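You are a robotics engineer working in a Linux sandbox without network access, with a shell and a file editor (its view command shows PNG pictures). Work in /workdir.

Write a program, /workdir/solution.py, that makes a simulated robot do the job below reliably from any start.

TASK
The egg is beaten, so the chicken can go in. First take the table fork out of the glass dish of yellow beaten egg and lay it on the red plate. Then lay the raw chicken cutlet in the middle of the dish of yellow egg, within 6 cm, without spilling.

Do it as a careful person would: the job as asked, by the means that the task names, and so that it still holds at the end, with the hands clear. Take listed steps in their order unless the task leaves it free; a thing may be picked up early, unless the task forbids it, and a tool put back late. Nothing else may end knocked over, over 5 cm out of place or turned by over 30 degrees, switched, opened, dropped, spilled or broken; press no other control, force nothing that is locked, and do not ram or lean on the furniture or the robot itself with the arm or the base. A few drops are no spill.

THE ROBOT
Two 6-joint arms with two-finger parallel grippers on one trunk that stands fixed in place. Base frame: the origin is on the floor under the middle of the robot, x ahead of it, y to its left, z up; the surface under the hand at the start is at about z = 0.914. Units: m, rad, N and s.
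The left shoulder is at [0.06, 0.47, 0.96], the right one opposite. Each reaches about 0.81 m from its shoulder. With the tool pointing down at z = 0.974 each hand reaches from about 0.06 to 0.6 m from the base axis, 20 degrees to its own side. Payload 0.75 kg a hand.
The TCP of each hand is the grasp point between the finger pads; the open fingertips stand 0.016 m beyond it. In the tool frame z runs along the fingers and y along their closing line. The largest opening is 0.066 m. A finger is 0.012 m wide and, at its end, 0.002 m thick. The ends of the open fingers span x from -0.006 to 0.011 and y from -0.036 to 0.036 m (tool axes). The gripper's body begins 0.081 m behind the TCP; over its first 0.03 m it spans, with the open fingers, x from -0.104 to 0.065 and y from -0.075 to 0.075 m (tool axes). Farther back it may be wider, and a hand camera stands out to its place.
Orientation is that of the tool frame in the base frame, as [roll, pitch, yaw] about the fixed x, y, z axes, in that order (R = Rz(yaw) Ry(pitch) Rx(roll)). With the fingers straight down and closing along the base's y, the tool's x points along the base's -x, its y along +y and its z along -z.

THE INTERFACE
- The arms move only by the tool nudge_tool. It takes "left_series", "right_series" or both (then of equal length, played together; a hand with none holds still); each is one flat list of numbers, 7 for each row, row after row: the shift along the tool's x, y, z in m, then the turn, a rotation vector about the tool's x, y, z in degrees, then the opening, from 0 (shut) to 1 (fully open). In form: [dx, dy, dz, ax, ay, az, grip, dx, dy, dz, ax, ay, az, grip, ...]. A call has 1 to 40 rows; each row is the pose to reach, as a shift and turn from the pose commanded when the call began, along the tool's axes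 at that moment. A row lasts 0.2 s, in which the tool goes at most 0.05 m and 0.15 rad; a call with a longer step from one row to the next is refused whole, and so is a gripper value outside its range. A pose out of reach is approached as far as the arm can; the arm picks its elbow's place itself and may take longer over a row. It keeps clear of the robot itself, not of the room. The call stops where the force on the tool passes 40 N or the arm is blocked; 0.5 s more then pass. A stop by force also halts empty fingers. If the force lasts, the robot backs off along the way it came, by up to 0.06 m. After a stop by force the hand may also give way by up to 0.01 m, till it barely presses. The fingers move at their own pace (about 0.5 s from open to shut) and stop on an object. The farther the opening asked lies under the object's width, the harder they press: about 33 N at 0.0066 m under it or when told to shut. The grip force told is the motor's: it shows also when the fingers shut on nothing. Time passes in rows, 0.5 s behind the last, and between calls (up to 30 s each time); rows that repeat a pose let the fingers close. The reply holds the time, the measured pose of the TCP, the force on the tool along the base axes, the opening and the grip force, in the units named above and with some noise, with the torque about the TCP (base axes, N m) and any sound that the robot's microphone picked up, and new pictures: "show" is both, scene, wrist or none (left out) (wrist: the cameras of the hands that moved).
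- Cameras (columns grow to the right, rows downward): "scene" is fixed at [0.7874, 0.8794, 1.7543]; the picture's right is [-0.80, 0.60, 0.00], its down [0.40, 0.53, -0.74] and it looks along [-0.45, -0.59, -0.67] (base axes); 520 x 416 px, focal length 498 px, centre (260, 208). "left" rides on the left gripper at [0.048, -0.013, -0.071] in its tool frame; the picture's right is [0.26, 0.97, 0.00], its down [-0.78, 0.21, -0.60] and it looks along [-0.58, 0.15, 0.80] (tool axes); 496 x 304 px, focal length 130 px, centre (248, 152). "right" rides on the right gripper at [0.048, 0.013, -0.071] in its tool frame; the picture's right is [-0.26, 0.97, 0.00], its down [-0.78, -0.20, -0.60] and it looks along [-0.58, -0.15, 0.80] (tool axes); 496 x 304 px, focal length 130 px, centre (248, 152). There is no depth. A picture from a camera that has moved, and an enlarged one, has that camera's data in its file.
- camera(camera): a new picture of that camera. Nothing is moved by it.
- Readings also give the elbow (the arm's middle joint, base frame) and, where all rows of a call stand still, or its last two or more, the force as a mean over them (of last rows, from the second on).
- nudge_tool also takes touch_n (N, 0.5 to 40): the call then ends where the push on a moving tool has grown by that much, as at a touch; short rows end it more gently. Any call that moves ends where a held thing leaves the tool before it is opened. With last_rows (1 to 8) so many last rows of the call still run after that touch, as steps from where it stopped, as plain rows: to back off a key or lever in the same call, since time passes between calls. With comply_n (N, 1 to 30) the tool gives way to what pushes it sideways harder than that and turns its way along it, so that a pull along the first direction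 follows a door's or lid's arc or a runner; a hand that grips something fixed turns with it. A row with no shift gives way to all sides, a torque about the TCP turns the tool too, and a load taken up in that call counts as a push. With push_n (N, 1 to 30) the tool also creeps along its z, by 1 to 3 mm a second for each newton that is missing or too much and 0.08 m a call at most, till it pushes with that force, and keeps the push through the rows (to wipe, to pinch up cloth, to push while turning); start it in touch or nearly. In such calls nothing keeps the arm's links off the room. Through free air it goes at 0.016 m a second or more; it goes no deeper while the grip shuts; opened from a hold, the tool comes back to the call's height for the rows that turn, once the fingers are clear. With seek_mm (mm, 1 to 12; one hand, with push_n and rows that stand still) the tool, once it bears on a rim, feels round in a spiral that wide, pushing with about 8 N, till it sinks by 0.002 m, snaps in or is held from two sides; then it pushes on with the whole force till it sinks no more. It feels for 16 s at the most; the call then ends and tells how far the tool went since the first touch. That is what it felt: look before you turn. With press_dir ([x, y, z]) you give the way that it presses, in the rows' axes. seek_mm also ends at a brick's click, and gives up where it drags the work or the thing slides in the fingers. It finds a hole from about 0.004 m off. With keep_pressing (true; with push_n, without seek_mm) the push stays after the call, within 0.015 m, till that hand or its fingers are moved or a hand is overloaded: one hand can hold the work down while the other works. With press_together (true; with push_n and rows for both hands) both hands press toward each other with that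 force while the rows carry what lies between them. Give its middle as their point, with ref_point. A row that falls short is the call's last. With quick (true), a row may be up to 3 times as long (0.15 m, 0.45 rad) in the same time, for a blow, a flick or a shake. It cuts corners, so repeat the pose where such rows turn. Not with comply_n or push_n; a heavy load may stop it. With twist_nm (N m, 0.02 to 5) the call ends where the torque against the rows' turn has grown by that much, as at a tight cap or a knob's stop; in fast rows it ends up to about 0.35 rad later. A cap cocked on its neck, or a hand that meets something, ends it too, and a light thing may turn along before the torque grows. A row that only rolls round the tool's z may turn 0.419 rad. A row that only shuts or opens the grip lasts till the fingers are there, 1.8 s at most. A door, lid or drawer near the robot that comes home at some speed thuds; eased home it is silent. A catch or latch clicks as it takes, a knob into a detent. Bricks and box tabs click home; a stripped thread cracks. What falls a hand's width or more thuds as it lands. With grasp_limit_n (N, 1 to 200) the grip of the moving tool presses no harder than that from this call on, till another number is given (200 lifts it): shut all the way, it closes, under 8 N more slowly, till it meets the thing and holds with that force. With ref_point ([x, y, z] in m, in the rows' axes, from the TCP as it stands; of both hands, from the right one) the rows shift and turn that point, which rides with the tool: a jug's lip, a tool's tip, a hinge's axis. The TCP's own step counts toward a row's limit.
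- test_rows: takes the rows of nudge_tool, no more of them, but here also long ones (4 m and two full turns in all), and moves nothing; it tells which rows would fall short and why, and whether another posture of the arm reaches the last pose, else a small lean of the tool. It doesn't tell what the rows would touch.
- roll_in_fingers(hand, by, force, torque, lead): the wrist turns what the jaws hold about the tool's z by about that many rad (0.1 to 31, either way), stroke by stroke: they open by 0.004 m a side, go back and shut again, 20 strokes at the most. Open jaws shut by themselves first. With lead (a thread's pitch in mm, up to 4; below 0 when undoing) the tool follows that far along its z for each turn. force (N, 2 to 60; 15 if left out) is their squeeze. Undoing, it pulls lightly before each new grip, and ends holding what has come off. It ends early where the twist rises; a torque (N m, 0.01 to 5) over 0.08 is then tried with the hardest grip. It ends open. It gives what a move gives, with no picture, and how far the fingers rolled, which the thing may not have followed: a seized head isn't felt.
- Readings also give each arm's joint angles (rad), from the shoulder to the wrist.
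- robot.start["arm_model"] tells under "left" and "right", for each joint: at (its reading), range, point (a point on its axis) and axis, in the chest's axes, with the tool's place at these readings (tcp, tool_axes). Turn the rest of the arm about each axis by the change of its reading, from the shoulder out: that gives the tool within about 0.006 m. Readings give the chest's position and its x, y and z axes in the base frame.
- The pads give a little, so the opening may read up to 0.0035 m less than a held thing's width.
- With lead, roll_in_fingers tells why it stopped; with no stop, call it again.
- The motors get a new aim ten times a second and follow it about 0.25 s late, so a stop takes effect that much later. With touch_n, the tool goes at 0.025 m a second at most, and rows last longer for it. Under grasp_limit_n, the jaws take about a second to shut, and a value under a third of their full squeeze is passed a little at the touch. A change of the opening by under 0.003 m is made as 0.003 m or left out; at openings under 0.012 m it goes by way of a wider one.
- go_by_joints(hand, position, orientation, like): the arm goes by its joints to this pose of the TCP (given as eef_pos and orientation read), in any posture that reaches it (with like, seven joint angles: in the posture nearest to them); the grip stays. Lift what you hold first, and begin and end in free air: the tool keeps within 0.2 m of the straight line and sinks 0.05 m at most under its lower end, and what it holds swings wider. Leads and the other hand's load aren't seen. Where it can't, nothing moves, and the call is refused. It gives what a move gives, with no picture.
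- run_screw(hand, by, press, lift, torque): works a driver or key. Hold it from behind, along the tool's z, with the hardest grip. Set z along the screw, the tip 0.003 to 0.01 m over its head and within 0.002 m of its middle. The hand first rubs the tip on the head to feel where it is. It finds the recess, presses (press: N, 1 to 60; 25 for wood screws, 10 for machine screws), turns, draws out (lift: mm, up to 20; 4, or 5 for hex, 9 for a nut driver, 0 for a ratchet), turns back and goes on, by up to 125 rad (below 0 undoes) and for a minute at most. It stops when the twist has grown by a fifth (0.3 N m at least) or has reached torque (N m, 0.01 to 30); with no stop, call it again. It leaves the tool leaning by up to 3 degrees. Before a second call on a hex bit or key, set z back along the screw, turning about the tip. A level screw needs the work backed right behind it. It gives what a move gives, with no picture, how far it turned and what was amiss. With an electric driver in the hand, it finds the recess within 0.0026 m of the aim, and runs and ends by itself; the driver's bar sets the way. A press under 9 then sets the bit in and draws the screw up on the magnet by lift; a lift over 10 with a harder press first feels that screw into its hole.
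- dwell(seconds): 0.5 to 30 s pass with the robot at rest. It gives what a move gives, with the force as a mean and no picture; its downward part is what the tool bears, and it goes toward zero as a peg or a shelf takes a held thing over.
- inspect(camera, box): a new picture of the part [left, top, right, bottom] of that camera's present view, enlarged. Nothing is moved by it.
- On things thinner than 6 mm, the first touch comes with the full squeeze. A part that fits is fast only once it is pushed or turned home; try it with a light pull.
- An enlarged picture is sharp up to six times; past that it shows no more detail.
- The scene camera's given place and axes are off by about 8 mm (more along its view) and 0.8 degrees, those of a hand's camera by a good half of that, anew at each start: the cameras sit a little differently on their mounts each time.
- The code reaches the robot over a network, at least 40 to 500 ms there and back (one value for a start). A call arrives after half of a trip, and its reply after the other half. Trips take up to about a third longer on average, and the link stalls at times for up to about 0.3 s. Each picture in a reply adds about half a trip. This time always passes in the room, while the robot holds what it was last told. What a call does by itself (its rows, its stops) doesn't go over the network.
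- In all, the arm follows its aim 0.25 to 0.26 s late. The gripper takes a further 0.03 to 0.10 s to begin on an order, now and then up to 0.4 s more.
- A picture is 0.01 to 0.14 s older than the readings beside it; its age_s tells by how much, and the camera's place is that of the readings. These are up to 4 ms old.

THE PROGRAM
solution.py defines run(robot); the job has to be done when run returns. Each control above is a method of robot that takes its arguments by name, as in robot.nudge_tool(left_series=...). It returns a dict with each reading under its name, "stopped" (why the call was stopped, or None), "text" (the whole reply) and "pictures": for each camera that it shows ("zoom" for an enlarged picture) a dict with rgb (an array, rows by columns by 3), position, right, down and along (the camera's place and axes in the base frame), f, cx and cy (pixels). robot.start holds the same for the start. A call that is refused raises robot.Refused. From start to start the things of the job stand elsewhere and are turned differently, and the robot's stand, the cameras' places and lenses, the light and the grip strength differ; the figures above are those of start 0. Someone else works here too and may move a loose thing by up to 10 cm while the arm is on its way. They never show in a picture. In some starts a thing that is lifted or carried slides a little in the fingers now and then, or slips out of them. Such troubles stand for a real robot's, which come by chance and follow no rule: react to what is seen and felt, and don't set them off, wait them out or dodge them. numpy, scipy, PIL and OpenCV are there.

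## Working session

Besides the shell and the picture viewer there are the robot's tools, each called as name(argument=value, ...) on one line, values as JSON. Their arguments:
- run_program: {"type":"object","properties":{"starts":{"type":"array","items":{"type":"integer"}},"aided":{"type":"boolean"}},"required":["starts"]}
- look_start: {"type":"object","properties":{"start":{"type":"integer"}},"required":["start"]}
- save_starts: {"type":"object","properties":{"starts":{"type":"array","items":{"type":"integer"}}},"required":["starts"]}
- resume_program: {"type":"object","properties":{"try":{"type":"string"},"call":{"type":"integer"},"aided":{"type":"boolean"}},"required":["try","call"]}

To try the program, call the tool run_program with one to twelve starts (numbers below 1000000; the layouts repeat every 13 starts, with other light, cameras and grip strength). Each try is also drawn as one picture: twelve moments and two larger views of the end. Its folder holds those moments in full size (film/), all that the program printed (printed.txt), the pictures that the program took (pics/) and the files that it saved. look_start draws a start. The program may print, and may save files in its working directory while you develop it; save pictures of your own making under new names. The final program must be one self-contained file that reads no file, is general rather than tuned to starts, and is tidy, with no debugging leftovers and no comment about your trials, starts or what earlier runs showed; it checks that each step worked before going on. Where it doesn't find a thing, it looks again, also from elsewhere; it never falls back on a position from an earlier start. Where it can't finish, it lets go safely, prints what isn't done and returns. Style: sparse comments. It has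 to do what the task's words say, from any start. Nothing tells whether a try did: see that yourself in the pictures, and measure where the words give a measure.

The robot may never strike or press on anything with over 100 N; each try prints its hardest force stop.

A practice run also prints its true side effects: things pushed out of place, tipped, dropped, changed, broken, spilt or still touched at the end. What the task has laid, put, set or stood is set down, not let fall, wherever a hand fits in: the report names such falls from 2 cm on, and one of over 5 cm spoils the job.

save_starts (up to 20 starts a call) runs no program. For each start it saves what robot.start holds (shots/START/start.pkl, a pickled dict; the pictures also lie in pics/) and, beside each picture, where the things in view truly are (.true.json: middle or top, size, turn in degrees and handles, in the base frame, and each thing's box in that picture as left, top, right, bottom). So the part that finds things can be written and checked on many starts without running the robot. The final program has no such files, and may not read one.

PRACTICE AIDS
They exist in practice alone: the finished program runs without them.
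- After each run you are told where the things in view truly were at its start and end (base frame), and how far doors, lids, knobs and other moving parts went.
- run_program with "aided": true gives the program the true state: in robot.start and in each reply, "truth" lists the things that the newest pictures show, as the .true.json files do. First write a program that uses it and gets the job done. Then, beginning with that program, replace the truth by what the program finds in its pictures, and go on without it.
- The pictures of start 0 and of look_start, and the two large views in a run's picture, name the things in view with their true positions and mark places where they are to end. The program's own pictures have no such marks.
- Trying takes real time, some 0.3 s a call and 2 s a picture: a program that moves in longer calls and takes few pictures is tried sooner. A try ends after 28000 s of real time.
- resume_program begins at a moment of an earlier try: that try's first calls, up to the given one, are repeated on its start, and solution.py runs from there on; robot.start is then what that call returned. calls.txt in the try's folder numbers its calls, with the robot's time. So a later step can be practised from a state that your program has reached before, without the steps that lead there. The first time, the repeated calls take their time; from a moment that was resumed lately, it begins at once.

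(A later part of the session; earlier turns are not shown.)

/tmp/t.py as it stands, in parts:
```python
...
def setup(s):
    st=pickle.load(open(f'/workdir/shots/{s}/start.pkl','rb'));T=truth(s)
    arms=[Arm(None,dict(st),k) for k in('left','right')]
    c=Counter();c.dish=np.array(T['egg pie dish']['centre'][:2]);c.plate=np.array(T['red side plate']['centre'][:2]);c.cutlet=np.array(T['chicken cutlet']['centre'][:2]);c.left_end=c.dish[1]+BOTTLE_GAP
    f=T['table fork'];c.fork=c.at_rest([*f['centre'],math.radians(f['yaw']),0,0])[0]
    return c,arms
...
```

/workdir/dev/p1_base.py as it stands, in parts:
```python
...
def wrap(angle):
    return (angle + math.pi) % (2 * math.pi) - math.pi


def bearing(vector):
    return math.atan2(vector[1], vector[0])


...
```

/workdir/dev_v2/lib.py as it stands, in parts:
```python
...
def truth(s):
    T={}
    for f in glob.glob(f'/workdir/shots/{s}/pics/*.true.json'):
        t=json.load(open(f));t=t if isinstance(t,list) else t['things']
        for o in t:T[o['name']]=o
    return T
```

```bash
cd /workdir; cat dev/p2_vision.py; cat dev/hooks.py dev/build.sh dev/force_relay.sh; cat /tmp/t.py; cat /tmp/ed.py
```

```text
def blur(image, sigma):
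    return cv2.GaussianBlur(image, (0, 0), sigma)


def sample(image, uv, outside=0.0):
    """Bilinear values of an image at pixels of shape (rows, columns, 2)."""
    uv = np.clip(uv, -99, 9999).astype(np.float32)
    return cv2.remap(image, uv, None, cv2.INTER_LINEAR, borderValue=(outside,) * 4)


class View:
    """A picture with its camera; `hidden` marks where the own hand is in the way."""

    def __init__(self, picture):
        self.rgb = np.asarray(picture["rgb"])
        self.place = np.array(picture["position"], float)
        self.axes = np.array([picture["right"], picture["down"], picture["along"]], float).T
        self.f = picture["f"]
        self.middle = np.array([picture["cx"], picture["cy"]]) - 0.5
        self.pivot, self.arm = self.place, None
        self.hidden = np.zeros(self.rgb.shape[:2], np.float32)

    def project(self, points):
        q = (np.asarray(points) - self.place) @ self.axes
        return q[..., :2] / np.maximum(q[..., 2:], 1e-3) * self.f + self.middle

    def on_plane(self, uv, z):
        q = (np.asarray(uv, float) - self.middle) / self.f
        ray = q @ self.axes[:, :2].T + self.axes[:, 2]
        return self.place + ray * (z - self.place[2]) / np.minimum(ray[..., 2:], -1e-3)

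    def pixels_per_metre(self, point):
        return self.f / max((point - self.place) @ self.axes[:, 2], 0.03)

    def sees(self, points):
        uv = self.project(points).reshape(1, -1, 2)
        return sample(self.hidden, uv, 1.0)[0] < 0.5

    @cached_property
    def colours(self):
        """Logarithms of red, green and blue, balanced on the pale counter."""
        log = np.log(blur(self.rgb.astype(np.float32), 0.7) + 12)
        tint = np.stack([log[..., 0] - log[..., 1], log[..., 2] - log[..., 1]], -1)
        pale = (np.abs(tint).max(-1) < 0.3) & (log[..., 1] > 4.5) & (self.rgb.max(-1) < 254)
        if pale.sum() > 200:
            log -= np.median(log[pale] - log[pale][:, 1:2], 0)
        return log

    @cached_property
    def red(self):
        r, g, b = cv2.split(self.colours)
        return np.clip(r - np.maximum(g, b) - np.maximum(g - b, 0), 0, 0.5) / 0.5

    @cached_property
    def yellow(self):
        r, g, b = cv2.split(self.colours)
        return np.clip(np.minimum(r, g) - b - np.maximum(r - g - 0.2, 0), 0, 0.6) / 0.6

    def from_above(self, image, corner, shape, z, cell, outside=0.0):
        cells = np.indices(shape).transpose(1, 2, 0) * cell + corner
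        return sample(image, self.project(np.dstack([cells, np.full(shape, z)])), outside)


def blobs(mask, corner, cell):
    """Outlines in metres of the patches of a map from above."""
    found = cv2.findContours(mask.astype(np.uint8), cv2.RETR_EXTERNAL, cv2.CHAIN_APPROX_NONE)[0]
    return [(c[:, 0, ::-1] * cell + corner).astype(np.float32) for c in found if len(c) > 20]


def spot_disc(view, colour, disc):
    """Rough centre of the disc of that colour, or None."""
    radius, z, _ = disc
    cell, corner = 0.004, WORK_AREA[0] - 0.16
    shape = tuple(((WORK_AREA[1] + 0.16 - corner) / cell).astype(int))
    fill = np.minimum(view.from_above(colour, corner, shape, z, cell) * 1.6, 1)
    reach = np.hypot(*(np.indices((71, 71)) - 35)) * cell
    inner, outer = reach < radius, (reach > radius + 0.004) & (reach < radius + 0.025)
    match = cv2.filter2D(fill, -1, (inner / inner.sum() - outer / outer.sum()).astype(np.float32))[35:-35, 35:-35]
    if match.max() < 0.4:
        return None
    return (np.array(np.unravel_index(match.argmax(), match.shape)) + 35) * cell + corner


def rim_pixels(view, colour, centre, disc, width):
    """Where the colour ends near the disc's outline: pixels, outward normals and which of them count."""
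    radius, z, slant = disc
    rim = ring(centre, radius, z)
    sharp = ((view.place - rim) * (rim - at(centre, z))).sum(1) / radius < slant * (view.place[2] - z)
    radii = radius + np.linspace(-width, width, 61)
    spokes = view.project(np.stack([ring(centre, r, z) for r in radii], 1))
    values, clear = sample(colour, spokes), sample(view.hidden, spokes, 1.0) < 0.5
    span = int(np.clip(0.0025 / width * 30, 2, 12))
    drop = np.zeros_like(values)
    drop[:, span:-span] = (values[:, :-2 * span] - values[:, 2 * span:]) * clear[:, :-2 * span] * clear[:, 2 * span:]
    weights = np.clip(drop - 0.8 * drop.max(1, keepdims=True), 0, None) + 1e-9
    weights *= np.abs(np.arange(61) - drop.argmax(1)[:, None]) <= 2 * span
    pixels = (spokes * weights[..., None]).sum(1) / weights.sum(1)[:, None]
    along = np.roll(spokes[:, 30], 1, 0) - np.roll(spokes[:, 30], -1, 0)
    normals = along[:, ::-1] * [1, -1] / (np.linalg.norm(along, axis=1)[:, None] + 1e-9)
    return pixels, normals, sharp & (drop.max(1) > 0.25)


def fit_disc(view, colour, centre, disc, slack):
    """Fits a level circle of known size, letting the camera tilt and rise within the slack.

    Gives the centre, the tilt and the rise and leaves the view so, or None.
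    """
    start = view.place, view.axes

    def misfit(x):
        tilt = turn([x[2], x[3], 0])
        view.place, view.axes = view.pivot + tilt @ (start[0] - view.pivot) + x[4] * UP, tilt @ start[1]
        off = ((view.project(ring(x[:2], *disc[:2])) - pixels) * normals).sum(1)
        return off[good] / view.pixels_per_metre(at(x[:2], disc[1]))

    def errors(x):
        return np.r_[100 * width * np.arcsinh(np.arcsinh(misfit(x) * 5 / width)), x[2:] / slack]

    x = np.array([centre[0], centre[1], 0, 0, 0])
    for width in (0.035, 0.02, 0.01, 0.006):
        pixels, normals, good = rim_pixels(view, colour, x[:2], disc, width)
        if good.sum() < 30:
            break
        x = least_squares(errors, x, x_scale=0.01).x
        if (np.abs(misfit(x)) < 0.0017).sum() >= 42 and width < 0.01 and (np.abs(x[2:] / slack) < 3.5).all():
            view.pivot = view.pivot + x[4] * UP
            return x[:2], turn([x[2], x[3], 0]), x[4]
    view.place, view.axes = start
    return None


def fork_line(x, side=0.0):
    x = np.asarray(x, float)
    return np.stack([x, side * np.interp(x, FORK[:, 0], FORK[:, 1]), np.interp(x, FORK[:, 0], FORK[:, 2])], -1)


SPINE = fork_line(np.linspace(-0.1, 0.1, 9))


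@lru_cache
def fork_cuts(gap, step):
    """Cuts across the fork as four points each (outside, inside, inside, outside), their weights and which must show.

    Two cuts lie past the handle, where no fork should be, and three run lengthwise over its end.
    """
    x = np.r_[np.arange(-0.094, 0.032, step), np.arange(0.04, 0.095, step * 0.7), -0.111, -0.121]
    width = np.interp(x, FORK[1:, 0], FORK[1:, 1])
    inner = (width - gap).clip(0)
    cuts = np.repeat(fork_line(x)[:, None], 4, 1)
    cuts[..., 1] = np.stack([-width - gap, -inner, inner, width + gap], 1)
    ends = [fork_line(-0.101 + gap * np.array([-1.5, 1.5, 1.5, -1.5])) + [0, y, 0] for y in (-0.002, 0, 0.002)]
    weights = np.r_[np.full(len(x) - 2, step / 0.2), -0.05, -0.05, 0.03, 0.03, 0.03]
    return np.vstack([cuts, ends]), weights, np.r_[(x > -0.1) & (x < 0.056), 1, 1, 1]


def fork_axes(poses):
    """A fork pose is x, y, z, yaw, pitch (tines down) and roll."""
    return Rotation.from_euler("ZYX", np.asarray(poses)[..., 3:]).as_matrix()


def upright(poses):
    return fork_axes(np.asarray(poses) * [1, 1, 1, 1, 1, 0])


def on_fork(poses, points):
    return np.asarray(poses)[..., None, :3] + points @ np.swapaxes(fork_axes(poses), -1, -2)


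def ground(points, dish, plate, margin=0.0):
    """The greatest height of counter, dish or plate within the margin round each point."""
    height = np.full(points.shape[:-1], TOP)
    for centre, shape in ((dish, DISH_SHAPE), (plate, PLATE_SHAPE)):
        reach = np.hypot(points[..., 0] - centre[0], points[..., 1] - centre[1])
        height = np.maximum(height, np.interp(np.clip(shape[0][-2], reach - margin, reach + margin), *shape))
    return height


def at_rest(poses, dish, plate):
    """The poses with the height and pitch at which the fork lies on what is under it."""
    poses = np.array(poses, float, ndmin=2)
    x = np.linspace(-0.1, 0.1, 26)
    under = (fork_line(x)[:, 2] - 0.001) * np.cos(poses[:, 5:]) - 0.002
    way = np.stack([np.cos(poses[:, 3]), np.sin(poses[:, 3])], -1)[:, None]
    rows, slope = np.arange(len(poses)), np.zeros(len(poses))
    for _ in range(2):
        along = x / np.hypot(1, slope)[:, None]
        need = ground(poses[:, None, :2] + along[..., None] * way, dish, plate) - under
        for _ in range(3):
            excess = need + slope[:, None] * along
            back, front = excess[:, :12].argmax(1), excess[:, 13:].argmax(1) + 13
            slope = (need[rows, back] - need[rows, front]) / (along[rows, front] - along[rows, back])
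    poses[:, 2] = need[rows, back] + slope * along[rows, back]
    poses[:, 4] = np.arctan(slope)
    return poses


def climb(starts, spread, score, rounds, tries=60):
    """Random local search from each start; the spread narrows round by round."""
    rng = np.random.default_rng(0)
    best = np.array(starts, float, ndmin=2)
    for k in range(rounds):
        steps = rng.normal(size=(len(best), tries, best.shape[1])) * spread * 0.75 ** k
        steps *= rng.random(steps.shape) < 0.7
        steps[:, 0] = 0
        trial = best[:, None] + steps
        values = score(trial.reshape(-1, best.shape[1])).reshape(len(best), tries)
        best = trial[np.arange(len(best)), values.argmax(1)]
    return best, values.max(1)


def shows_glass(view, dish):
    """The pixels that may show a glass rim, which is as thin and grey as the fork."""
    pixels = np.indices(view.hidden.shape)[::-1].transpose(1, 2, 0)
    points = np.array([view.on_plane(pixels, z)[..., :2] for z in (TOP, DISH_TOP)])
    return ((np.linalg.norm(points - dish, axis=-1) < 0.15) | (points[..., 0] > BACK_ROW - 0.02)).any(0)


class ForkFinder:
    """Looks for the fork's shape among the thin grey things of a view; a match is about 1 at best."""

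    def __init__(self, view, dish, plate, near):
        self.view, self.dish, self.plate = view, dish, plate
        seen = view.sees(near)
        scales = [view.pixels_per_metre(point) for point in (near[seen] if seen.any() else near)]
        self.scale, size = min(scales), min(int(0.025 * max(scales)) * 2 + 1, 151)
        behind = cv2.medianBlur(np.ascontiguousarray(view.rgb), size).astype(np.float32)
        power = ((np.log(blur(view.rgb.astype(np.float32), 0.6) + 12) - np.log(behind + 12)) ** 2).mean(-1)
        tint = ((np.ptp(view.colours, axis=-1) - 0.1) / 0.25).clip(0, 1)
        gaps = cv2.getStructuringElement(cv2.MORPH_ELLIPSE, (int(0.003 * self.scale) * 2 + 1,) * 2)
        thin = cv2.morphologyEx(power / (power + 0.029) * (1 - tint), cv2.MORPH_CLOSE, gaps)
        tint = np.minimum(tint, 1 - thin)
        backdrop = np.where(shows_glass(view, dish), tint, 1 - thin)
        dark = ((90 - behind.max(-1)) / 30).clip(0, 1)
        self.maps = np.dstack([thin, tint, backdrop, np.maximum(view.hidden, 0.7 * dark)]).astype(np.float32)
        self.smoothed = lru_cache(lambda gap: blur(self.maps, max(0.45 * gap * self.scale, 0.4)))

    def match(self, poses, gap, step=0.005):
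        cuts, weights, needed = fork_cuts(gap, step)
        points = on_fork(poses, cuts.reshape(-1, 3))
        values = sample(self.smoothed(gap), self.view.project(points), 1.0).reshape(len(poses), -1, 4, 4)
        thin, tint, backdrop, hidden = values.transpose(3, 2, 0, 1)
        strip = (thin[1] + thin[2]) / 2 - 0.3 * (thin[0] + thin[3]) - 0.4 * np.maximum(thin[0], thin[3])
        strip = strip.clip(0) * (1 + 0.7 * np.minimum(backdrop[0], backdrop[3]))
        middle = points[:, 1::4]
        in_egg = np.hypot(middle[..., 0] - self.dish[0], middle[..., 1] - self.dish[1]) < EGG[0]
        dry = np.where(in_egg, middle[..., 2] - EGG[1], 1) / 0.004
        lack = 0.25 * (1 + tint[1] + tint[2]) * needed
        evidence = strip * (dry + 1.3).clip(0, 1) - lack * dry.clip(0, 1)
        return (evidence * (1 - np.maximum(hidden[0], hidden[3]))) @ weights

    def refine(self, pose):
        """The best matching pose close to the given one, and its match."""
        slack = np.array([0.004, 0.004, 0.002, 0.03, 0.02, 0.15])
        best = np.tile(pose, (4, 1))
        for gap, share in ((0.0018, 1.0), (0.001, 0.4)):
            def score(poses):
                return self.match(poses, gap) - 0.012 * (((poses - pose) / slack) ** 2).sum(1)
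            best, values = climb(best, slack * share, score, 8, 100)
        best = best[values.argmax()]
        return best, float(self.match(best[None], 0.0018)[0])

    def search(self, centre, radius, yaws=np.radians(np.arange(0, 360, 3)), likely_roll=0.0):
        """The best resting pose with its middle within the radius, and its match."""
        along, across = np.meshgrid(np.arange(-radius, radius, 0.014), np.arange(-radius, radius, 0.004))
        inside = np.hypot(along, across) < radius
        grid = np.stack([along[inside], across[inside]], 1)
        fits = []
        for roll in (0, math.pi):
            seeds = []
            for yaw in yaws:
                poses = np.zeros((len(grid), 6))
                poses[:, :2], poses[:, 3], poses[:, 5] = grid @ turn(yaw * UP)[:2, :2].T + centre[:2], yaw, roll
                poses = at_rest(poses, self.dish, self.plate)
                values = self.match(poses, 0.0035, 0.014)
                seeds += [(values[k], poses[k]) for k in np.argsort(-values)[:4]]
            seeds = [pose for _, pose in sorted(seeds, key=lambda seed: -seed[0])[:50]]
            best, values = climb(seeds, np.array([0.006, 0.006, 0, 0.035, 0, 0]),
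                                 lambda poses: self.match(at_rest(poses, self.dish, self.plate), 0.0022, 0.008), 6, 40)
            fits += [self.refine(pose) for pose in at_rest(best[np.argsort(-values)[:3]], self.dish, self.plate)]
        self.fits = fits #D
        return max(fits, key=lambda fit: fit[1] + 0.03 * math.cos(fit[0][5] - likely_roll))


def finger_outline(opening):
    """Points on the fingertips' silhouettes in the tool frame, points beside them, and the side of the dark."""
    points, beside, sides = [], [], []
    for sign in (-1, 1):
        y = sign * (opening / 2 + 0.001)
        corners = np.array([[0.0105, y + sign * 0.008, -0.003], [0.006, y + sign * 0.0006, 0.017],
                            [0.006, y, 0.017], [-0.0045, y, 0.017], [-0.0077, y, -0.003]])
        for k in (0, 2, 3):
            share = np.linspace(0.12, 0.88, 7)[:, None]
            points.append(corners[k] + share * (corners[k + 1] - corners[k]))
            beside.append(corners[k] + (share + 0.02) * (corners[k + 1] - corners[k]))
            sides += [sign] * 7
    return np.vstack(points), np.vstack(beside), np.array(sides)


def fit_mount(view, tcp, axes, opening):
    """How far the hand camera sits from its stated place (tool axes), judged by the dark fingertips."""
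    points, beside, sides = finger_outline(opening)
    light = blur(np.log(view.rgb.max(-1).astype(np.float32) + 10), 0.8)
    spread = np.array([0.005, 0.004, 0.007])

    def contrast(shifts, gap):
        uv = view.project(tcp + (points - shifts[:, None]) @ axes.T)
        way = view.project(tcp + (beside - shifts[:, None]) @ axes.T) - uv
        out = way[..., ::-1] * [-1, 1] / np.linalg.norm(way, axis=-1, keepdims=True) * sides[:, None] * gap
        return np.clip(sample(light, uv + out) - sample(light, uv - out), -0.2, 0.9).mean(1)

    best = np.random.default_rng(0).normal(size=(12, 3)) * spread
    for gap, share in ((0.03, 1.0), (0.012, 0.3), (0.004, 0.1)):
        best, values = climb(best, spread * share, lambda shifts: contrast(shifts, gap * view.f), 6)
    best = best[values.argmax()]
    return best, float(contrast(best[None], 0.012 * view.f)[0])


def hand_mask(view, tcp, axes, opening):
    mask = np.zeros(view.rgb.shape[:2], np.uint8)
    sections = [(0.018, -0.005, 0.007, 0.003), (-0.015, -0.010, 0.014, 0.014), (-0.045, -0.016, 0.02, 0.035),
                (-0.06, -0.05, 0.012, 0.06)]
    for sign in (-1, 1):
        for pair in zip(sections, sections[1:]):
            corners = np.array([[x, sign * (opening / 2 + y), z] for z, x0, x1, thick in pair
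                                for x in (x0, x1) for y in (0, thick)])
            uv = np.clip(view.project(tcp + corners @ axes.T), -5000, 5000)
            cv2.fillConvexPoly(mask, cv2.convexHull(uv.round().astype(np.int32)), 1)
    size = int(view.f / 60) * 2 + 1
    return cv2.dilate(mask, np.ones((size, size), np.uint8)).astype(np.float32)


def find_cutlet(view, near, radius, dish, plate):
    """Outline of the cutlet from above, within the radius of a point, or None."""
    cell, corner = 0.001, np.asarray(near[:2]) - radius - 0.06
    z = EGG[1] + 0.002 if apart(near, dish) < EGG[0] else TOP + 0.006
    shape = (int(2 * (radius + 0.06) / cell),) * 2
    r, g, b = cv2.split(view.from_above(view.colours, corner, shape, z, cell))
    hidden = view.from_above(view.hidden, corner, shape, z, cell, 1.0) > 0.5
    points = np.dstack([np.indices(shape).transpose(1, 2, 0) * cell + corner, np.full(shape, z)])

    def covered_by(centre, disc, margin):
        seen = view.on_plane(view.project(points), disc[1])
        return np.hypot(seen[..., 0] - centre[0], seen[..., 1] - centre[1]) < disc[0] + margin

    over_egg = covered_by(dish, EGG, 0.014)
    meat = np.where(over_egg, r - g > 0.07 + 0.4 * np.maximum(g - b, 0), (r - g > 0.12) & (r - b > 0.16))
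    meat &= ~hidden & ~covered_by(plate, PLATE, 0.004) & (r > 3.9)
    disc = cv2.getStructuringElement(cv2.MORPH_ELLIPSE, (7, 7))
    meat = cv2.morphologyEx(cv2.morphologyEx(meat.astype(np.uint8), cv2.MORPH_CLOSE, disc), cv2.MORPH_OPEN, disc)
    found = []
    for outline in blobs(meat, corner, cell):
        area, longest = cv2.contourArea(outline), 2 * cv2.minEnclosingCircle(outline)[1]
        if not 0.0012 < area < 0.008 or longest > 0.13:
            continue
        middle = middle_of(outline)
        core = np.linalg.norm(points[..., :2] - middle, axis=-1) < 0.015
        orange = np.median((g - b)[core]) > 0.19 and not over_egg[core].any()
        if apart(middle, near) < radius and middle[0] < BACK_ROW and middle[1] < dish[1] + BOTTLE_GAP and not orange:
            found.append((abs(math.log(area / 0.004)) + 0.5 * apart(middle, near) / radius, outline))
    return min(found, key=lambda item: item[0])[1].astype(float) if found else None


def middle_of(outline):
    moments = cv2.moments(np.asarray(outline, np.float32) * 1000)
    return np.array([moments["m10"], moments["m01"]]) / moments["m00"] / 1000




# ---- development hooks ----
import pickle as _pk
np.set_printoptions(precision=4, suppress=True, linewidth=200)
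_LOG = []
_TRUTH = {}
class _Spy:
    def __init__(s, r):
        s.r = r; s.start = r.start; s.Refused = r.Refused; s.n = 0; s.note(r.start)
    def note(s, d):
        t = d.get('truth')
        if t:
            for o in (t if isinstance(t, list) else t['things']): _TRUTH[o['name'].split()[-1] if 'corn' not in o['name'] and 'crumb' not in o['name'] else 'x'] = o
    def __getattr__(s, name):
        def f(**k):
            d = getattr(s.r, name)(**k); s.n += 1; s.note(d)
            _LOG.append((s.n, name, k, {a: b for a, b in d.items() if a != 'text'}))
            if name == 'nudge_tool' and (_VERBOSE==2 or d['stopped']):
                h = 'left' if 'left_series' in k else 'right'
                print(file=open('dbg.txt','a'), *(f'  [{s.n}]', h[0], len(k[h + '_series']) // 7, d[h + '_eef_pos'], d[h + '_force'], d[h + '_opening'], d[h + '_grasp_force'], d['stopped'] or '', [l for l in d['text'].split('\n') if 'sound' in l or 'heard' in l] or ''))
            return d
        return f
_VERBOSE = False
_run = run
def run(robot):
    try: _run(_Spy(robot))
    finally: _pk.dump(_LOG, open('log.pkl', 'wb'))

def dbg(job, text, arm=None):
    c = job.counter; n = job.robot.n; out = f'[{n} {job.readings["time_s"]:.0f}s] {text}'
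    def e(name, v, k=2):
        t = _TRUTH.get(name)
        if v is None: return ''
        return f' {name}' + (f'_err {((v[:k] - t["centre"][:k]) * 1000).round()}' if t else f' {v[:k].round(3)}')
    w = text.split()[0]
    if w in ('survey',): out += e('dish', c.dish) + e('plate', c.plate) + e('cutlet', c.cutlet)
    if w in ('sight', 'glance'): name = text.split()[1]; out += e(name, getattr(c, name))
    if w == 'sight': out += f' {arm.side} tilt {Rotation.from_matrix(arm.tilt).as_rotvec(degrees=True).round(1)[:2]} mm {arm.mount_match:.2f}' if arm else ' scene'
    if 'cutlet' in w and w != 'cutlet': out += e('cutlet', c.cutlet)
    t = _TRUTH.get('fork')
    if t and ('fork' in w or w in ('shut', 'at')): out += f' | fork {t["centre"]} {math.radians(t["yaw"]):.3f} {t["tilt"]}'
    if w == 'at': out += f' F {job.readings[arm.side + "_force"]}'
    open('dbg.txt','a').write(out+'\n')
    _LOG.append((n, 'dbg', dict(text=text, dish=c.dish, plate=c.plate, fork=None if c.fork is None else c.fork.copy(), cutlet=c.cutlet, shift=job.scene_shift.copy(), arms=[(a.tilt, a.mount) for a in job.arms]), {}))
#!/bin/bash
cd /workdir
if [ "$1" = final ]; then cat dev/p1_base.py dev/p2_vision.py dev/p3_arm.py dev/p4_plan.py dev/p5_job.py | grep -v ' #D$' > solution.py
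else cat dev/p1_base.py dev/p2_vision.py dev/p3_arm.py dev/p4_plan.py ${2:-dev/p5_job.py} dev/hooks.py > solution.py; fi
python3 -c "import ast;ast.parse(open('solution.py').read())"; wc -l solution.py
cd /workdir; dev/build.sh; python3 - <<'EOF2'
s=open('/workdir/solution.py').read()
s=s.replace("        self.counter, self.arms = counter, arms\n","        self.counter, self.arms = counter, arms\n        self.RELAY_COST = -8 if apart(counter.fork, counter.dish) < 0.15 else 12\n")
open('/workdir/solution.py','w').write(s)
EOF2
exec(open('/workdir/dev/lib.py').read())
def plan(c,arms):
    out='';tot=None
    for leg in range(3):
        t0=time.time();P=ForkPlan(c,arms);t,ch,(tcp,ax),hold=P.pick();a=arms[ch[0]];tot=tot or t
        a.readings[a.side+'_eef_pos']=tcp;a.readings[a.side+'_orientation']=Rotation.from_matrix(ax).as_euler('xyz')
        t2,a2=P.lay(a,hold);pose=P.poses[P.best]
        out+=f" | {a.side[0]} {t:.1f} s {hold[0][0]:.3f} z {hold[0][2]*1000:.0f} b {math.degrees(math.asin(hold[1][0,2])):.0f} f{ch[1]%2} st {a.strain(tcp,ax):.1f} roll {a.posture(tcp,ax)[3]:.1f} -> {pose[:2].round(2)} yaw {math.degrees(pose[3])%360:.0f} off {apart(pose,c.plate):.3f} tip {math.degrees(P.tips[P.best]):.0f} lean {math.degrees(math.acos(min(-a2[2,2],1))):.0f} st {a.strain(t2,a2):.1f} cut {c.from_cutlet(on_fork(pose,SPINE)):.2f} {time.time()-t0:.1f}s"
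        c.fork=pose
        if apart(pose,c.plate)<.05: break
    return tot,out
def setup(s):
    st=pickle.load(open(f'/workdir/shots/{s}/start.pkl','rb'));T=truth(s)
    arms=[Arm(None,dict(st),k) for k in('left','right')]
    c=Counter();c.dish=np.array(T['egg pie dish']['centre'][:2]);c.plate=np.array(T['red side plate']['centre'][:2]);c.cutlet=np.array(T['chicken cutlet']['centre'][:2]);c.left_end=c.dish[1]+BOTTLE_GAP
    f=T['table fork'];c.fork=c.at_rest([*f['centre'],math.radians(f['yaw']),0,0])[0]
    return c,arms
if __name__=='__main__':
  for s in (0,1,2,3,4,5,6,7,9,10,11,12):
    print(s,plan(*setup(s))[1])
def sub(f,a,b):
    p='/workdir/dev/'+f;s=open(p).read();assert s.count(a)==1,(f,a,s.count(a));open(p,'w').write(s.replace(a,b))
```

```bash
cd /workdir; ls; ls tries 2>/dev/null | tail -15; cat dev/m.py; cat dev/sum.py; python3 dev/sum.py 026 104 102 109
```

```text
bench
dev
dev_old
dev_old2
dev_v1
dev_v2
pics
runs
shots
solution.py
start0
view
import sys;sys.path.insert(0,'/workdir/dev')
from u import *
import glob
sel=sys.argv[3:];ims=[];sc=float(sys.argv[2])
cache={}
for s in sel:
    r,st,n=s.split(':');run=f'/workdir/runs/{int(r):03d}_start{st}'
    if run not in cache: cache={run:pickle.load(open(run+'/log.pkl','rb'))}
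    for k,name,a,d in cache[run]:
        if k==int(n):
            for c,p in (d.get('pictures') or {}).items():
                im=cv2.resize(p['rgb'],None,fx=sc,fy=sc,interpolation=cv2.INTER_AREA);cv2.putText(im,s,(3,14),0,.5,(0,255,0),1);ims.append(im)
print([i.shape for i in ims])
cv2.imwrite('/workdir/view/a.png',grid(ims,int(sys.argv[1])))
import sys,glob,re
for run in sorted(glob.glob(f'/workdir/runs/{int(sys.argv[1]):03d}_start*'),key=lambda r:int(r.split('start')[1])):
    if len(sys.argv)>2 and run.split('start')[1] not in sys.argv[2:]: continue
    print('==',run.split('/')[-1])
    for l in open(run+'/dbg.txt'):
        if re.search(r'\] (sight (dish|plate) True.*scene|survey|cutlet plan|lifted|find_cutlet)',l): continue
        print(l.rstrip()[:175])
== 026_start102
[6 15s] sight dish True dish [0.407 0.213] left tilt [0.9 0.7] mm 0.90
[9 21s] find_fork [0.5022 0.1816 0.9616 3.2783 0.3598 0.2278] 0.46
[9 21s] plan 0 8.6 hold [-0.0777 -0.     -0.0007] beta -5 flip 0
[12 35s] sight dish False dish [0.408 0.213] left tilt [0.9 0.7] mm 0.90
[12 35s] sight_fork [0.4937 0.1823 0.9622 3.2453 0.3775 0.114 ] 0.87 seen 1.00
[12 35s] plan 0 7.4 hold [-0.0777 -0.     -0.0007] beta -5 flip 0
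[15 41s] at grasp [0.5658 0.1898 0.9902] [0.5657 0.1903 0.9788] F [19.6, -13.4, 3.8]
[16 43s] shut 0.011
[19 48s] lay [ 0.4985 -0.1345  0.9477  5.0615  0.0314  0.    ] tip 48 6.5
[39 89s] sight plate True plate [ 0.501 -0.164] left tilt [1.5 1.3] mm 0.90
[39 89s] lay [ 0.4866 -0.14    0.9477  5.236   0.0314  0.    ] tip 48 5.9
[43 98s] pivot_fork 5 3.3 0.0115
[44 101s] pivot_fork 3 3.4 0.0115
[45 103s] pivot_fork 1 1.9 0.0115
[46 103s] at lay [ 0.4478 -0.0728  0.9567] [ 0.4487 -0.0712  0.9585] 0.0115 F [15.7, -20.0, -0.9]
[53 115s] find_fork [ 0.4899 -0.1299  0.9468  5.223   0.0633 -0.0583] 0.46
[56 126s] sight_cutlet cutlet [ 0.355 -0.059]
[59 130s] at cutlet [ 0.3467 -0.0509  0.9316] [ 0.3472 -0.0508  0.9353] F [5.2, -7.8, 15.4]
[61 135s] fold 0.0338 2.7 [ 0.349  -0.0505  0.9355]
[65 145s] sight dish True dish [0.405 0.217] left tilt [1.5 1.4] mm 0.90
[68 150s] at egg [0.4026 0.2223 0.9422] [0.405  0.2252 0.9457] 0.0266 F [2.1, 0.8, 6.5]
[75 162s] find_fork [ 0.4901 -0.1303  0.9469  5.2288  0.0584 -0.0637] 0.44
== 026_start104
[6 14s] sight dish True dish [0.366 0.26 ] left tilt [ 2.3 -1.1] mm 0.90
[9 18s] find_fork [0.4412 0.1973 0.9647 2.8981 0.379  0.0399] 0.61
[9 18s] plan 0 7.6 hold [-0.0787 -0.     -0.0007] beta 10 flip 0
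[11 30s] sight dish False dish [0.366 0.26 ] left tilt [ 2.3 -1.1] mm 0.90
[11 30s] sight_fork [0.4365 0.2018 0.9633 2.891  0.3644 0.1207] 0.70 seen 1.00
[11 30s] plan 0 6.6 hold [-0.0787  0.     -0.0007] beta 10 flip 0
[15 36s] at grasp [0.508  0.1835 0.9906] [0.5071 0.1838 0.9869] F [18.6, -13.4, 4.8]
[16 38s] shut 0.0124
[19 41s] lay [ 0.4873 -0.1428  0.9477  5.0615  0.0314  0.    ] tip 36 4.9
[41 78s] sight plate True plate [ 0.493 -0.168] left tilt [ 2.7 -0.9] mm 0.90
[41 78s] lay [ 0.4832 -0.1412  0.9477  5.0615  0.0314  0.    ] tip 36 4.1
[44 84s] pivot_fork 5 6.6 0.0116
[45 85s] pivot_fork 3 3.8 0.0116
[46 87s] pivot_fork 1 3.6 0.0119
[47 87s] at lay [ 0.4563 -0.0673  0.956 ] [ 0.4559 -0.066   0.954 ] 0.0119 F [0.7, -0.8, -4.1]
[54 97s] find_fork [ 0.4752 -0.1222  0.9439  5.0553  0.1496 -0.0473] 0.48
[57 106s] sight_cutlet cutlet [ 0.356 -0.051]
[60 110s] at cutlet [ 0.3469 -0.0428  0.9316] [ 0.3471 -0.0431  0.9319] F [2.5, -2.6, 7.7]
[62 114s] fold 0.0332 2.2 [ 0.3464 -0.0431  0.9321]
[66 123s] sight dish True dish [0.366 0.263] left tilt [ 2.9 -0.2] mm 0.90
[69 127s] at egg [0.3631 0.2681 0.9422] [0.3619 0.2662 0.9445] 0.0257 F [1.5, 1.1, 5.9]
[76 136s] find_fork [ 0.4747 -0.1224  0.9433  5.0459  0.1531 -0.1755] 0.60
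== 026_start109
[6 14s] sight dish True dish [0.45 0.3 ] left tilt [1.  0.7] mm 0.90
[9 18s] find_fork [0.5382 0.2498 0.9635 3.0632 0.3474 0.153 ] 0.70
[9 18s] plan 0 8.0 hold [-0.0777  0.     -0.0007] beta -5 flip 0
[11 32s] sight dish False dish [0.451 0.3  ] left tilt [1.  0.7] mm 0.90
[11 32s] sight_fork [0.5248 0.2441 0.9617 3.0916 0.3845 0.139 ] 0.73 seen 1.00
[11 32s] plan 0 6.4 hold [-0.0777 -0.     -0.0007] beta -5 flip 0
[14 38s] at grasp [0.597  0.2405 0.9903] [0.5971 0.2394 0.9852] F [16.9, -7.8, 2.4]
[15 40s] shut 0.0116
[18 45s] lay [ 0.5273 -0.0453  0.9477  5.0615  0.0314  0.    ] tip 36 5.3
[37 84s] sight plate True plate [ 0.527 -0.076] left tilt [2.1 0.4] mm 0.90
[37 84s] lay [ 0.5177 -0.0501  0.9477  5.0615  0.0314  0.    ] tip 36 4.5
[40 91s] pivot_fork 5 5.1 0.0122
[41 93s] pivot_fork 3 5.1 0.0122
[42 96s] pivot_fork 1 2.8 0.0125
[43 96s] at lay [0.4911 0.0229 0.9595] [0.489  0.0228 0.9593] 0.0125 F [7.7, -5.5, -3.3]
[50 107s] find_fork [ 0.516  -0.0464  0.9468  4.9395  0.0289  0.0043] 0.33
[52 116s] sight plate True plate [ 0.53  -0.071] left tilt [1.4 1. ] mm 0.90
[52 116s] find_fork [ 0.5134 -0.0461  0.9476  4.9761  0.041  -0.1664] 0.48
[56 129s] sight_cutlet cutlet [ 0.407 -0.01 ]
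[59 134s] at cutlet [ 0.3983 -0.0023  0.9316] [ 0.3992 -0.0033  0.9358] F [1.1, -2.1, 12.8]
[61 139s] fold 0.0331 2.6 [ 0.3999 -0.0036  0.936 ]
[65 149s] sight dish True dish [0.444 0.3  ] left tilt [1.3 1.2] mm 0.90
[69 154s] at egg [0.4409 0.3045 0.9422] [0.4398 0.3036 0.9456] 0.0264 F [1.1, -1.9, 4.4]
[76 166s] find_fork [ 0.5148 -0.0459  0.9469  4.9358  0.0251 -0.1064] 0.42
```

```bash
cd /workdir; export OMP_NUM_THREADS=1 OPENBLAS_NUM_THREADS=1; cp -r dev dev_v3; cat dev/lib.py; python3 /tmp/t.py; grep -h "pivot_fork 1\|] lay" runs/026*/dbg.txt | cut -c1-120; python3 - <<'E'
exec(open('/tmp/t.py').read().split("if __name__")[0])
for s in range(13):
    try:
        c,arms=setup(s)
    except Exception as e: print(s,e); continue
    d=c.fork[:2]-c.dish
    print(s,'dish',c.dish.round(3),'plate',c.plate.round(3),'r',np.linalg.norm(d).round(3),'az',round(math.degrees(bearing(d))),'yaw-az',round(math.degrees(wrap(c.fork[3]-bearing(d)-math.pi))),'pitch',round(math.degrees(c.fork[4])), truth(s)['table fork'].get('tilt'), c.fork[2].round(4), truth(s)['table fork']['centre'][2])
E
```

```text
import sys;sys.path.insert(0,'/workdir/dev')
from u import *
import glob,time
_VERBOSE=False
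for f in ('p1_base','p2_vision','p3_arm','p4_plan'): exec(compile(open(f'/workdir/dev/{f}.py').read(),f,'exec'))
def truth(s):
    T={}
    for f in glob.glob(f'/workdir/shots/{s}/pics/*.true.json'):
        t=json.load(open(f));t=t if isinstance(t,list) else t['things']
        for o in t:T[o['name']]=o
    return T
0  | l 7.6 s -0.079 z -1 b 10 f1 st 0.4 roll -0.3 -> [ 0.49 -0.14] yaw 280 off 0.028 tip 36 lean 44 st 1.2 cut 0.11 1.4s
1  | l 1.1 s -0.068 z -1 b 25 f0 st 0.0 roll 1.6 -> [0.49 0.04] yaw 290 off 0.040 tip 0 lean 21 st 0.0 cut 0.13 1.0s
2  | l 3.1 s -0.067 z -1 b 20 f1 st 0.0 roll 0.0 -> [0.49 0.01] yaw 280 off 0.040 tip 0 lean 16 st 0.7 cut 0.12 1.5s
3  | l 4.1 s -0.078 z -1 b 5 f0 st 0.0 roll 0.6 -> [ 0.5  -0.03] yaw 300 off 0.028 tip 12 lean 15 st 0.9 cut 0.11 1.1s
4  | l 2.6 s -0.069 z -2 b 45 f0 st 0.0 roll -1.1 -> [ 0.5  -0.12] yaw 310 off 0.040 tip 0 lean 41 st 0.7 cut 0.09 1.0s
5  | l 7.8 s -0.078 z -1 b 0 f0 st 1.4 roll 2.8 -> [ 0.52 -0.05] yaw 280 off 0.028 tip 36 lean 34 st 0.7 cut 0.10 1.4s
6  | l 2.3 s -0.069 z -1 b 40 f0 st 0.2 roll 0.2 -> [ 0.47 -0.06] yaw 280 off 0.040 tip 0 lean 36 st 0.3 cut 0.10 1.1s
7  | l 1.6 s -0.068 z -1 b 25 f0 st 0.0 roll -1.7 -> [0.51 0.02] yaw 310 off 0.040 tip 0 lean 21 st 0.2 cut 0.11 1.1s
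9  | l 3.6 s -0.069 z -2 b 45 f0 st 0.0 roll -2.1 -> [ 0.48 -0.13] yaw 290 off 0.040 tip 0 lean 41 st 0.8 cut 0.09 1.2s
10  | l 5.9 s -0.079 z -1 b 15 f0 st 0.9 roll 2.3 -> [ 0.54 -0.05] yaw 300 off 0.028 tip 24 lean 37 st 0.3 cut 0.09 1.1s
11  | l 8.4 s -0.078 z -1 b -5 f0 st 0.5 roll 2.4 -> [ 0.49 -0.14] yaw 290 off 0.028 tip 48 lean 41 st 0.8 cut 0.10 1.4s
12  | l 2.2 s -0.068 z -1 b 25 f0 st 0.0 roll 2.0 -> [ 0.5  -0.03] yaw 290 off 0.040 tip 0 lean 21 st 0.9 cut 0.11 1.1s
[19 44s] lay [ 0.4876 -0.1285  0.9449  5.0615  0.0667  0.    ] tip 0 2.7
[35 67s] lay [ 0.4818 -0.1343  0.9449  5.0615  0.0667  0.    ] tip 0 1.8
[40 78s] pivot_fork 1 3.8 0.0114
[19 40s] lay [ 0.5496 -0.0499  0.9477  5.236   0.0314  0.    ] tip 24 3.9
[40 74s] lay [ 0.5388 -0.0518  0.9477  5.236   0.0314  0.    ] tip 24 3.5
[46 86s] pivot_fork 1 2.8 0.013
[19 48s] lay [ 0.4985 -0.1345  0.9477  5.0615  0.0314  0.    ] tip 48 6.5
[39 89s] lay [ 0.4866 -0.14    0.9477  5.236   0.0314  0.    ] tip 48 5.9
[45 103s] pivot_fork 1 1.9 0.0115
[30 49s] lay [ 0.4988 -0.0327  0.9449  5.0615  0.0667  0.    ] tip 0 2.0
[46 69s] lay [ 0.4987 -0.0328  0.9449  5.0615  0.0667  0.    ] tip 0 1.7
[51 80s] pivot_fork 1 2.7 0.0128
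[19 41s] lay [ 0.4873 -0.1428  0.9477  5.0615  0.0314  0.    ] tip 36 4.9
[41 78s] lay [ 0.4832 -0.1412  0.9477  5.0615  0.0314  0.    ] tip 36 4.1
[46 87s] pivot_fork 1 3.6 0.0119
[18 36s] lay [0.4903 0.0459 0.9449 5.0615 0.0667 0.    ] tip 0 0.9
[31 54s] lay [0.4842 0.0431 0.9449 5.236  0.0667 0.    ] tip 0 0.7
[36 67s] pivot_fork 1 3.3 0.0116
[18 31s] lay [ 0.488  -0.0007  0.9342  4.8869  0.0812  3.1416] tip 0 3.9
[35 60s] lay [0.4789 0.0122 0.9342 4.8869 0.0812 3.1416] tip 0 2.5
[42 72s] pivot_fork 1 2.5 0.0115
[19 39s] lay [ 0.4991 -0.0144  0.9449  5.236   0.0667  0.    ] tip 0 1.5
[35 62s] lay [ 0.4992 -0.0146  0.9449  5.236   0.0667  0.    ] tip 0 1.5
[40 74s] pivot_fork 1 2.9 0.0116
[19 47s] lay [ 0.5132 -0.1208  0.9449  5.4105  0.0667  0.    ] tip 0 1.9
[35 69s] lay [ 0.508  -0.1187  0.9449  5.236   0.0667  0.    ] tip 0 1.7
[40 81s] pivot_fork 1 3.4 0.0129
[18 45s] lay [ 0.5273 -0.0453  0.9477  5.0615  0.0314  0.    ] tip 36 5.3
[37 84s] lay [ 0.5177 -0.0501  0.9477  5.0615  0.0314  0.    ] tip 36 4.5
[42 96s] pivot_fork 1 2.8 0.0125
[23 46s] lay [ 0.4721 -0.0681  0.9449  5.0615  0.0667  0.    ] tip 0 1.4
[43 80s] lay [ 0.4666 -0.0702  0.9449  4.8869  0.0667  0.    ] tip 0 1.4
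[48 92s] pivot_fork 1 3.3 0.0127
[20 41s] lay [0.5164 0.027  0.9449 5.4105 0.0667 0.    ] tip 0 1.4
[38 70s] lay [0.5163 0.027  0.9449 5.4105 0.0667 0.    ] tip 0 0.9
[43 81s] pivot_fork 1 3.9 0.0114
0 dish [0.367 0.265] plate [ 0.49 -0.17] r 0.095 az -42 yaw-az 27 pitch 20 21 0.9619 0.963
1 dish [0.366 0.312] plate [0.499 0.004] r 0.094 az 61 yaw-az 27 pitch 20 21 0.9619 0.963
2 dish [0.353 0.347] plate [ 0.496 -0.026] r 0.094 az -61 yaw-az 27 pitch 20 21 0.9619 0.963
3 dish [0.406 0.277] plate [ 0.511 -0.052] r 0.094 az 100 yaw-az 27 pitch 20 21 0.9619 0.963
4 dish [0.378 0.213] plate [ 0.53  -0.151] r 0.094 az 143 yaw-az 27 pitch 20 21 0.9619 0.963
5 dish [0.444 0.301] plate [ 0.523 -0.074] r 0.094 az -32 yaw-az 27 pitch 20 21 0.9619 0.963
6 dish [0.401 0.326] plate [ 0.479 -0.101] r 0.095 az 133 yaw-az 27 pitch 20 21 0.9619 0.963
7 dish [0.442 0.319] plate [ 0.539 -0.006] r 0.095 az -158 yaw-az 27 pitch 20 21 0.9619 0.963
8 [Errno 2] No such file or directory: '/workdir/shots/8/start.pkl'
9 dish [0.392 0.206] plate [ 0.496 -0.171] r 0.094 az -159 yaw-az 27 pitch 20 21 0.9619 0.963
10 dish [0.438 0.323] plate [ 0.555 -0.075] r 0.094 az 13 yaw-az 27 pitch 20 21 0.9619 0.963
11 dish [0.406 0.217] plate [ 0.503 -0.162] r 0.095 az -20 yaw-az 27 pitch 20 21 0.9619 0.963
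12 dish [0.43  0.365] plate [ 0.514 -0.068] r 0.095 az 46 yaw-az 27 pitch 20 21 0.9619 0.963
```

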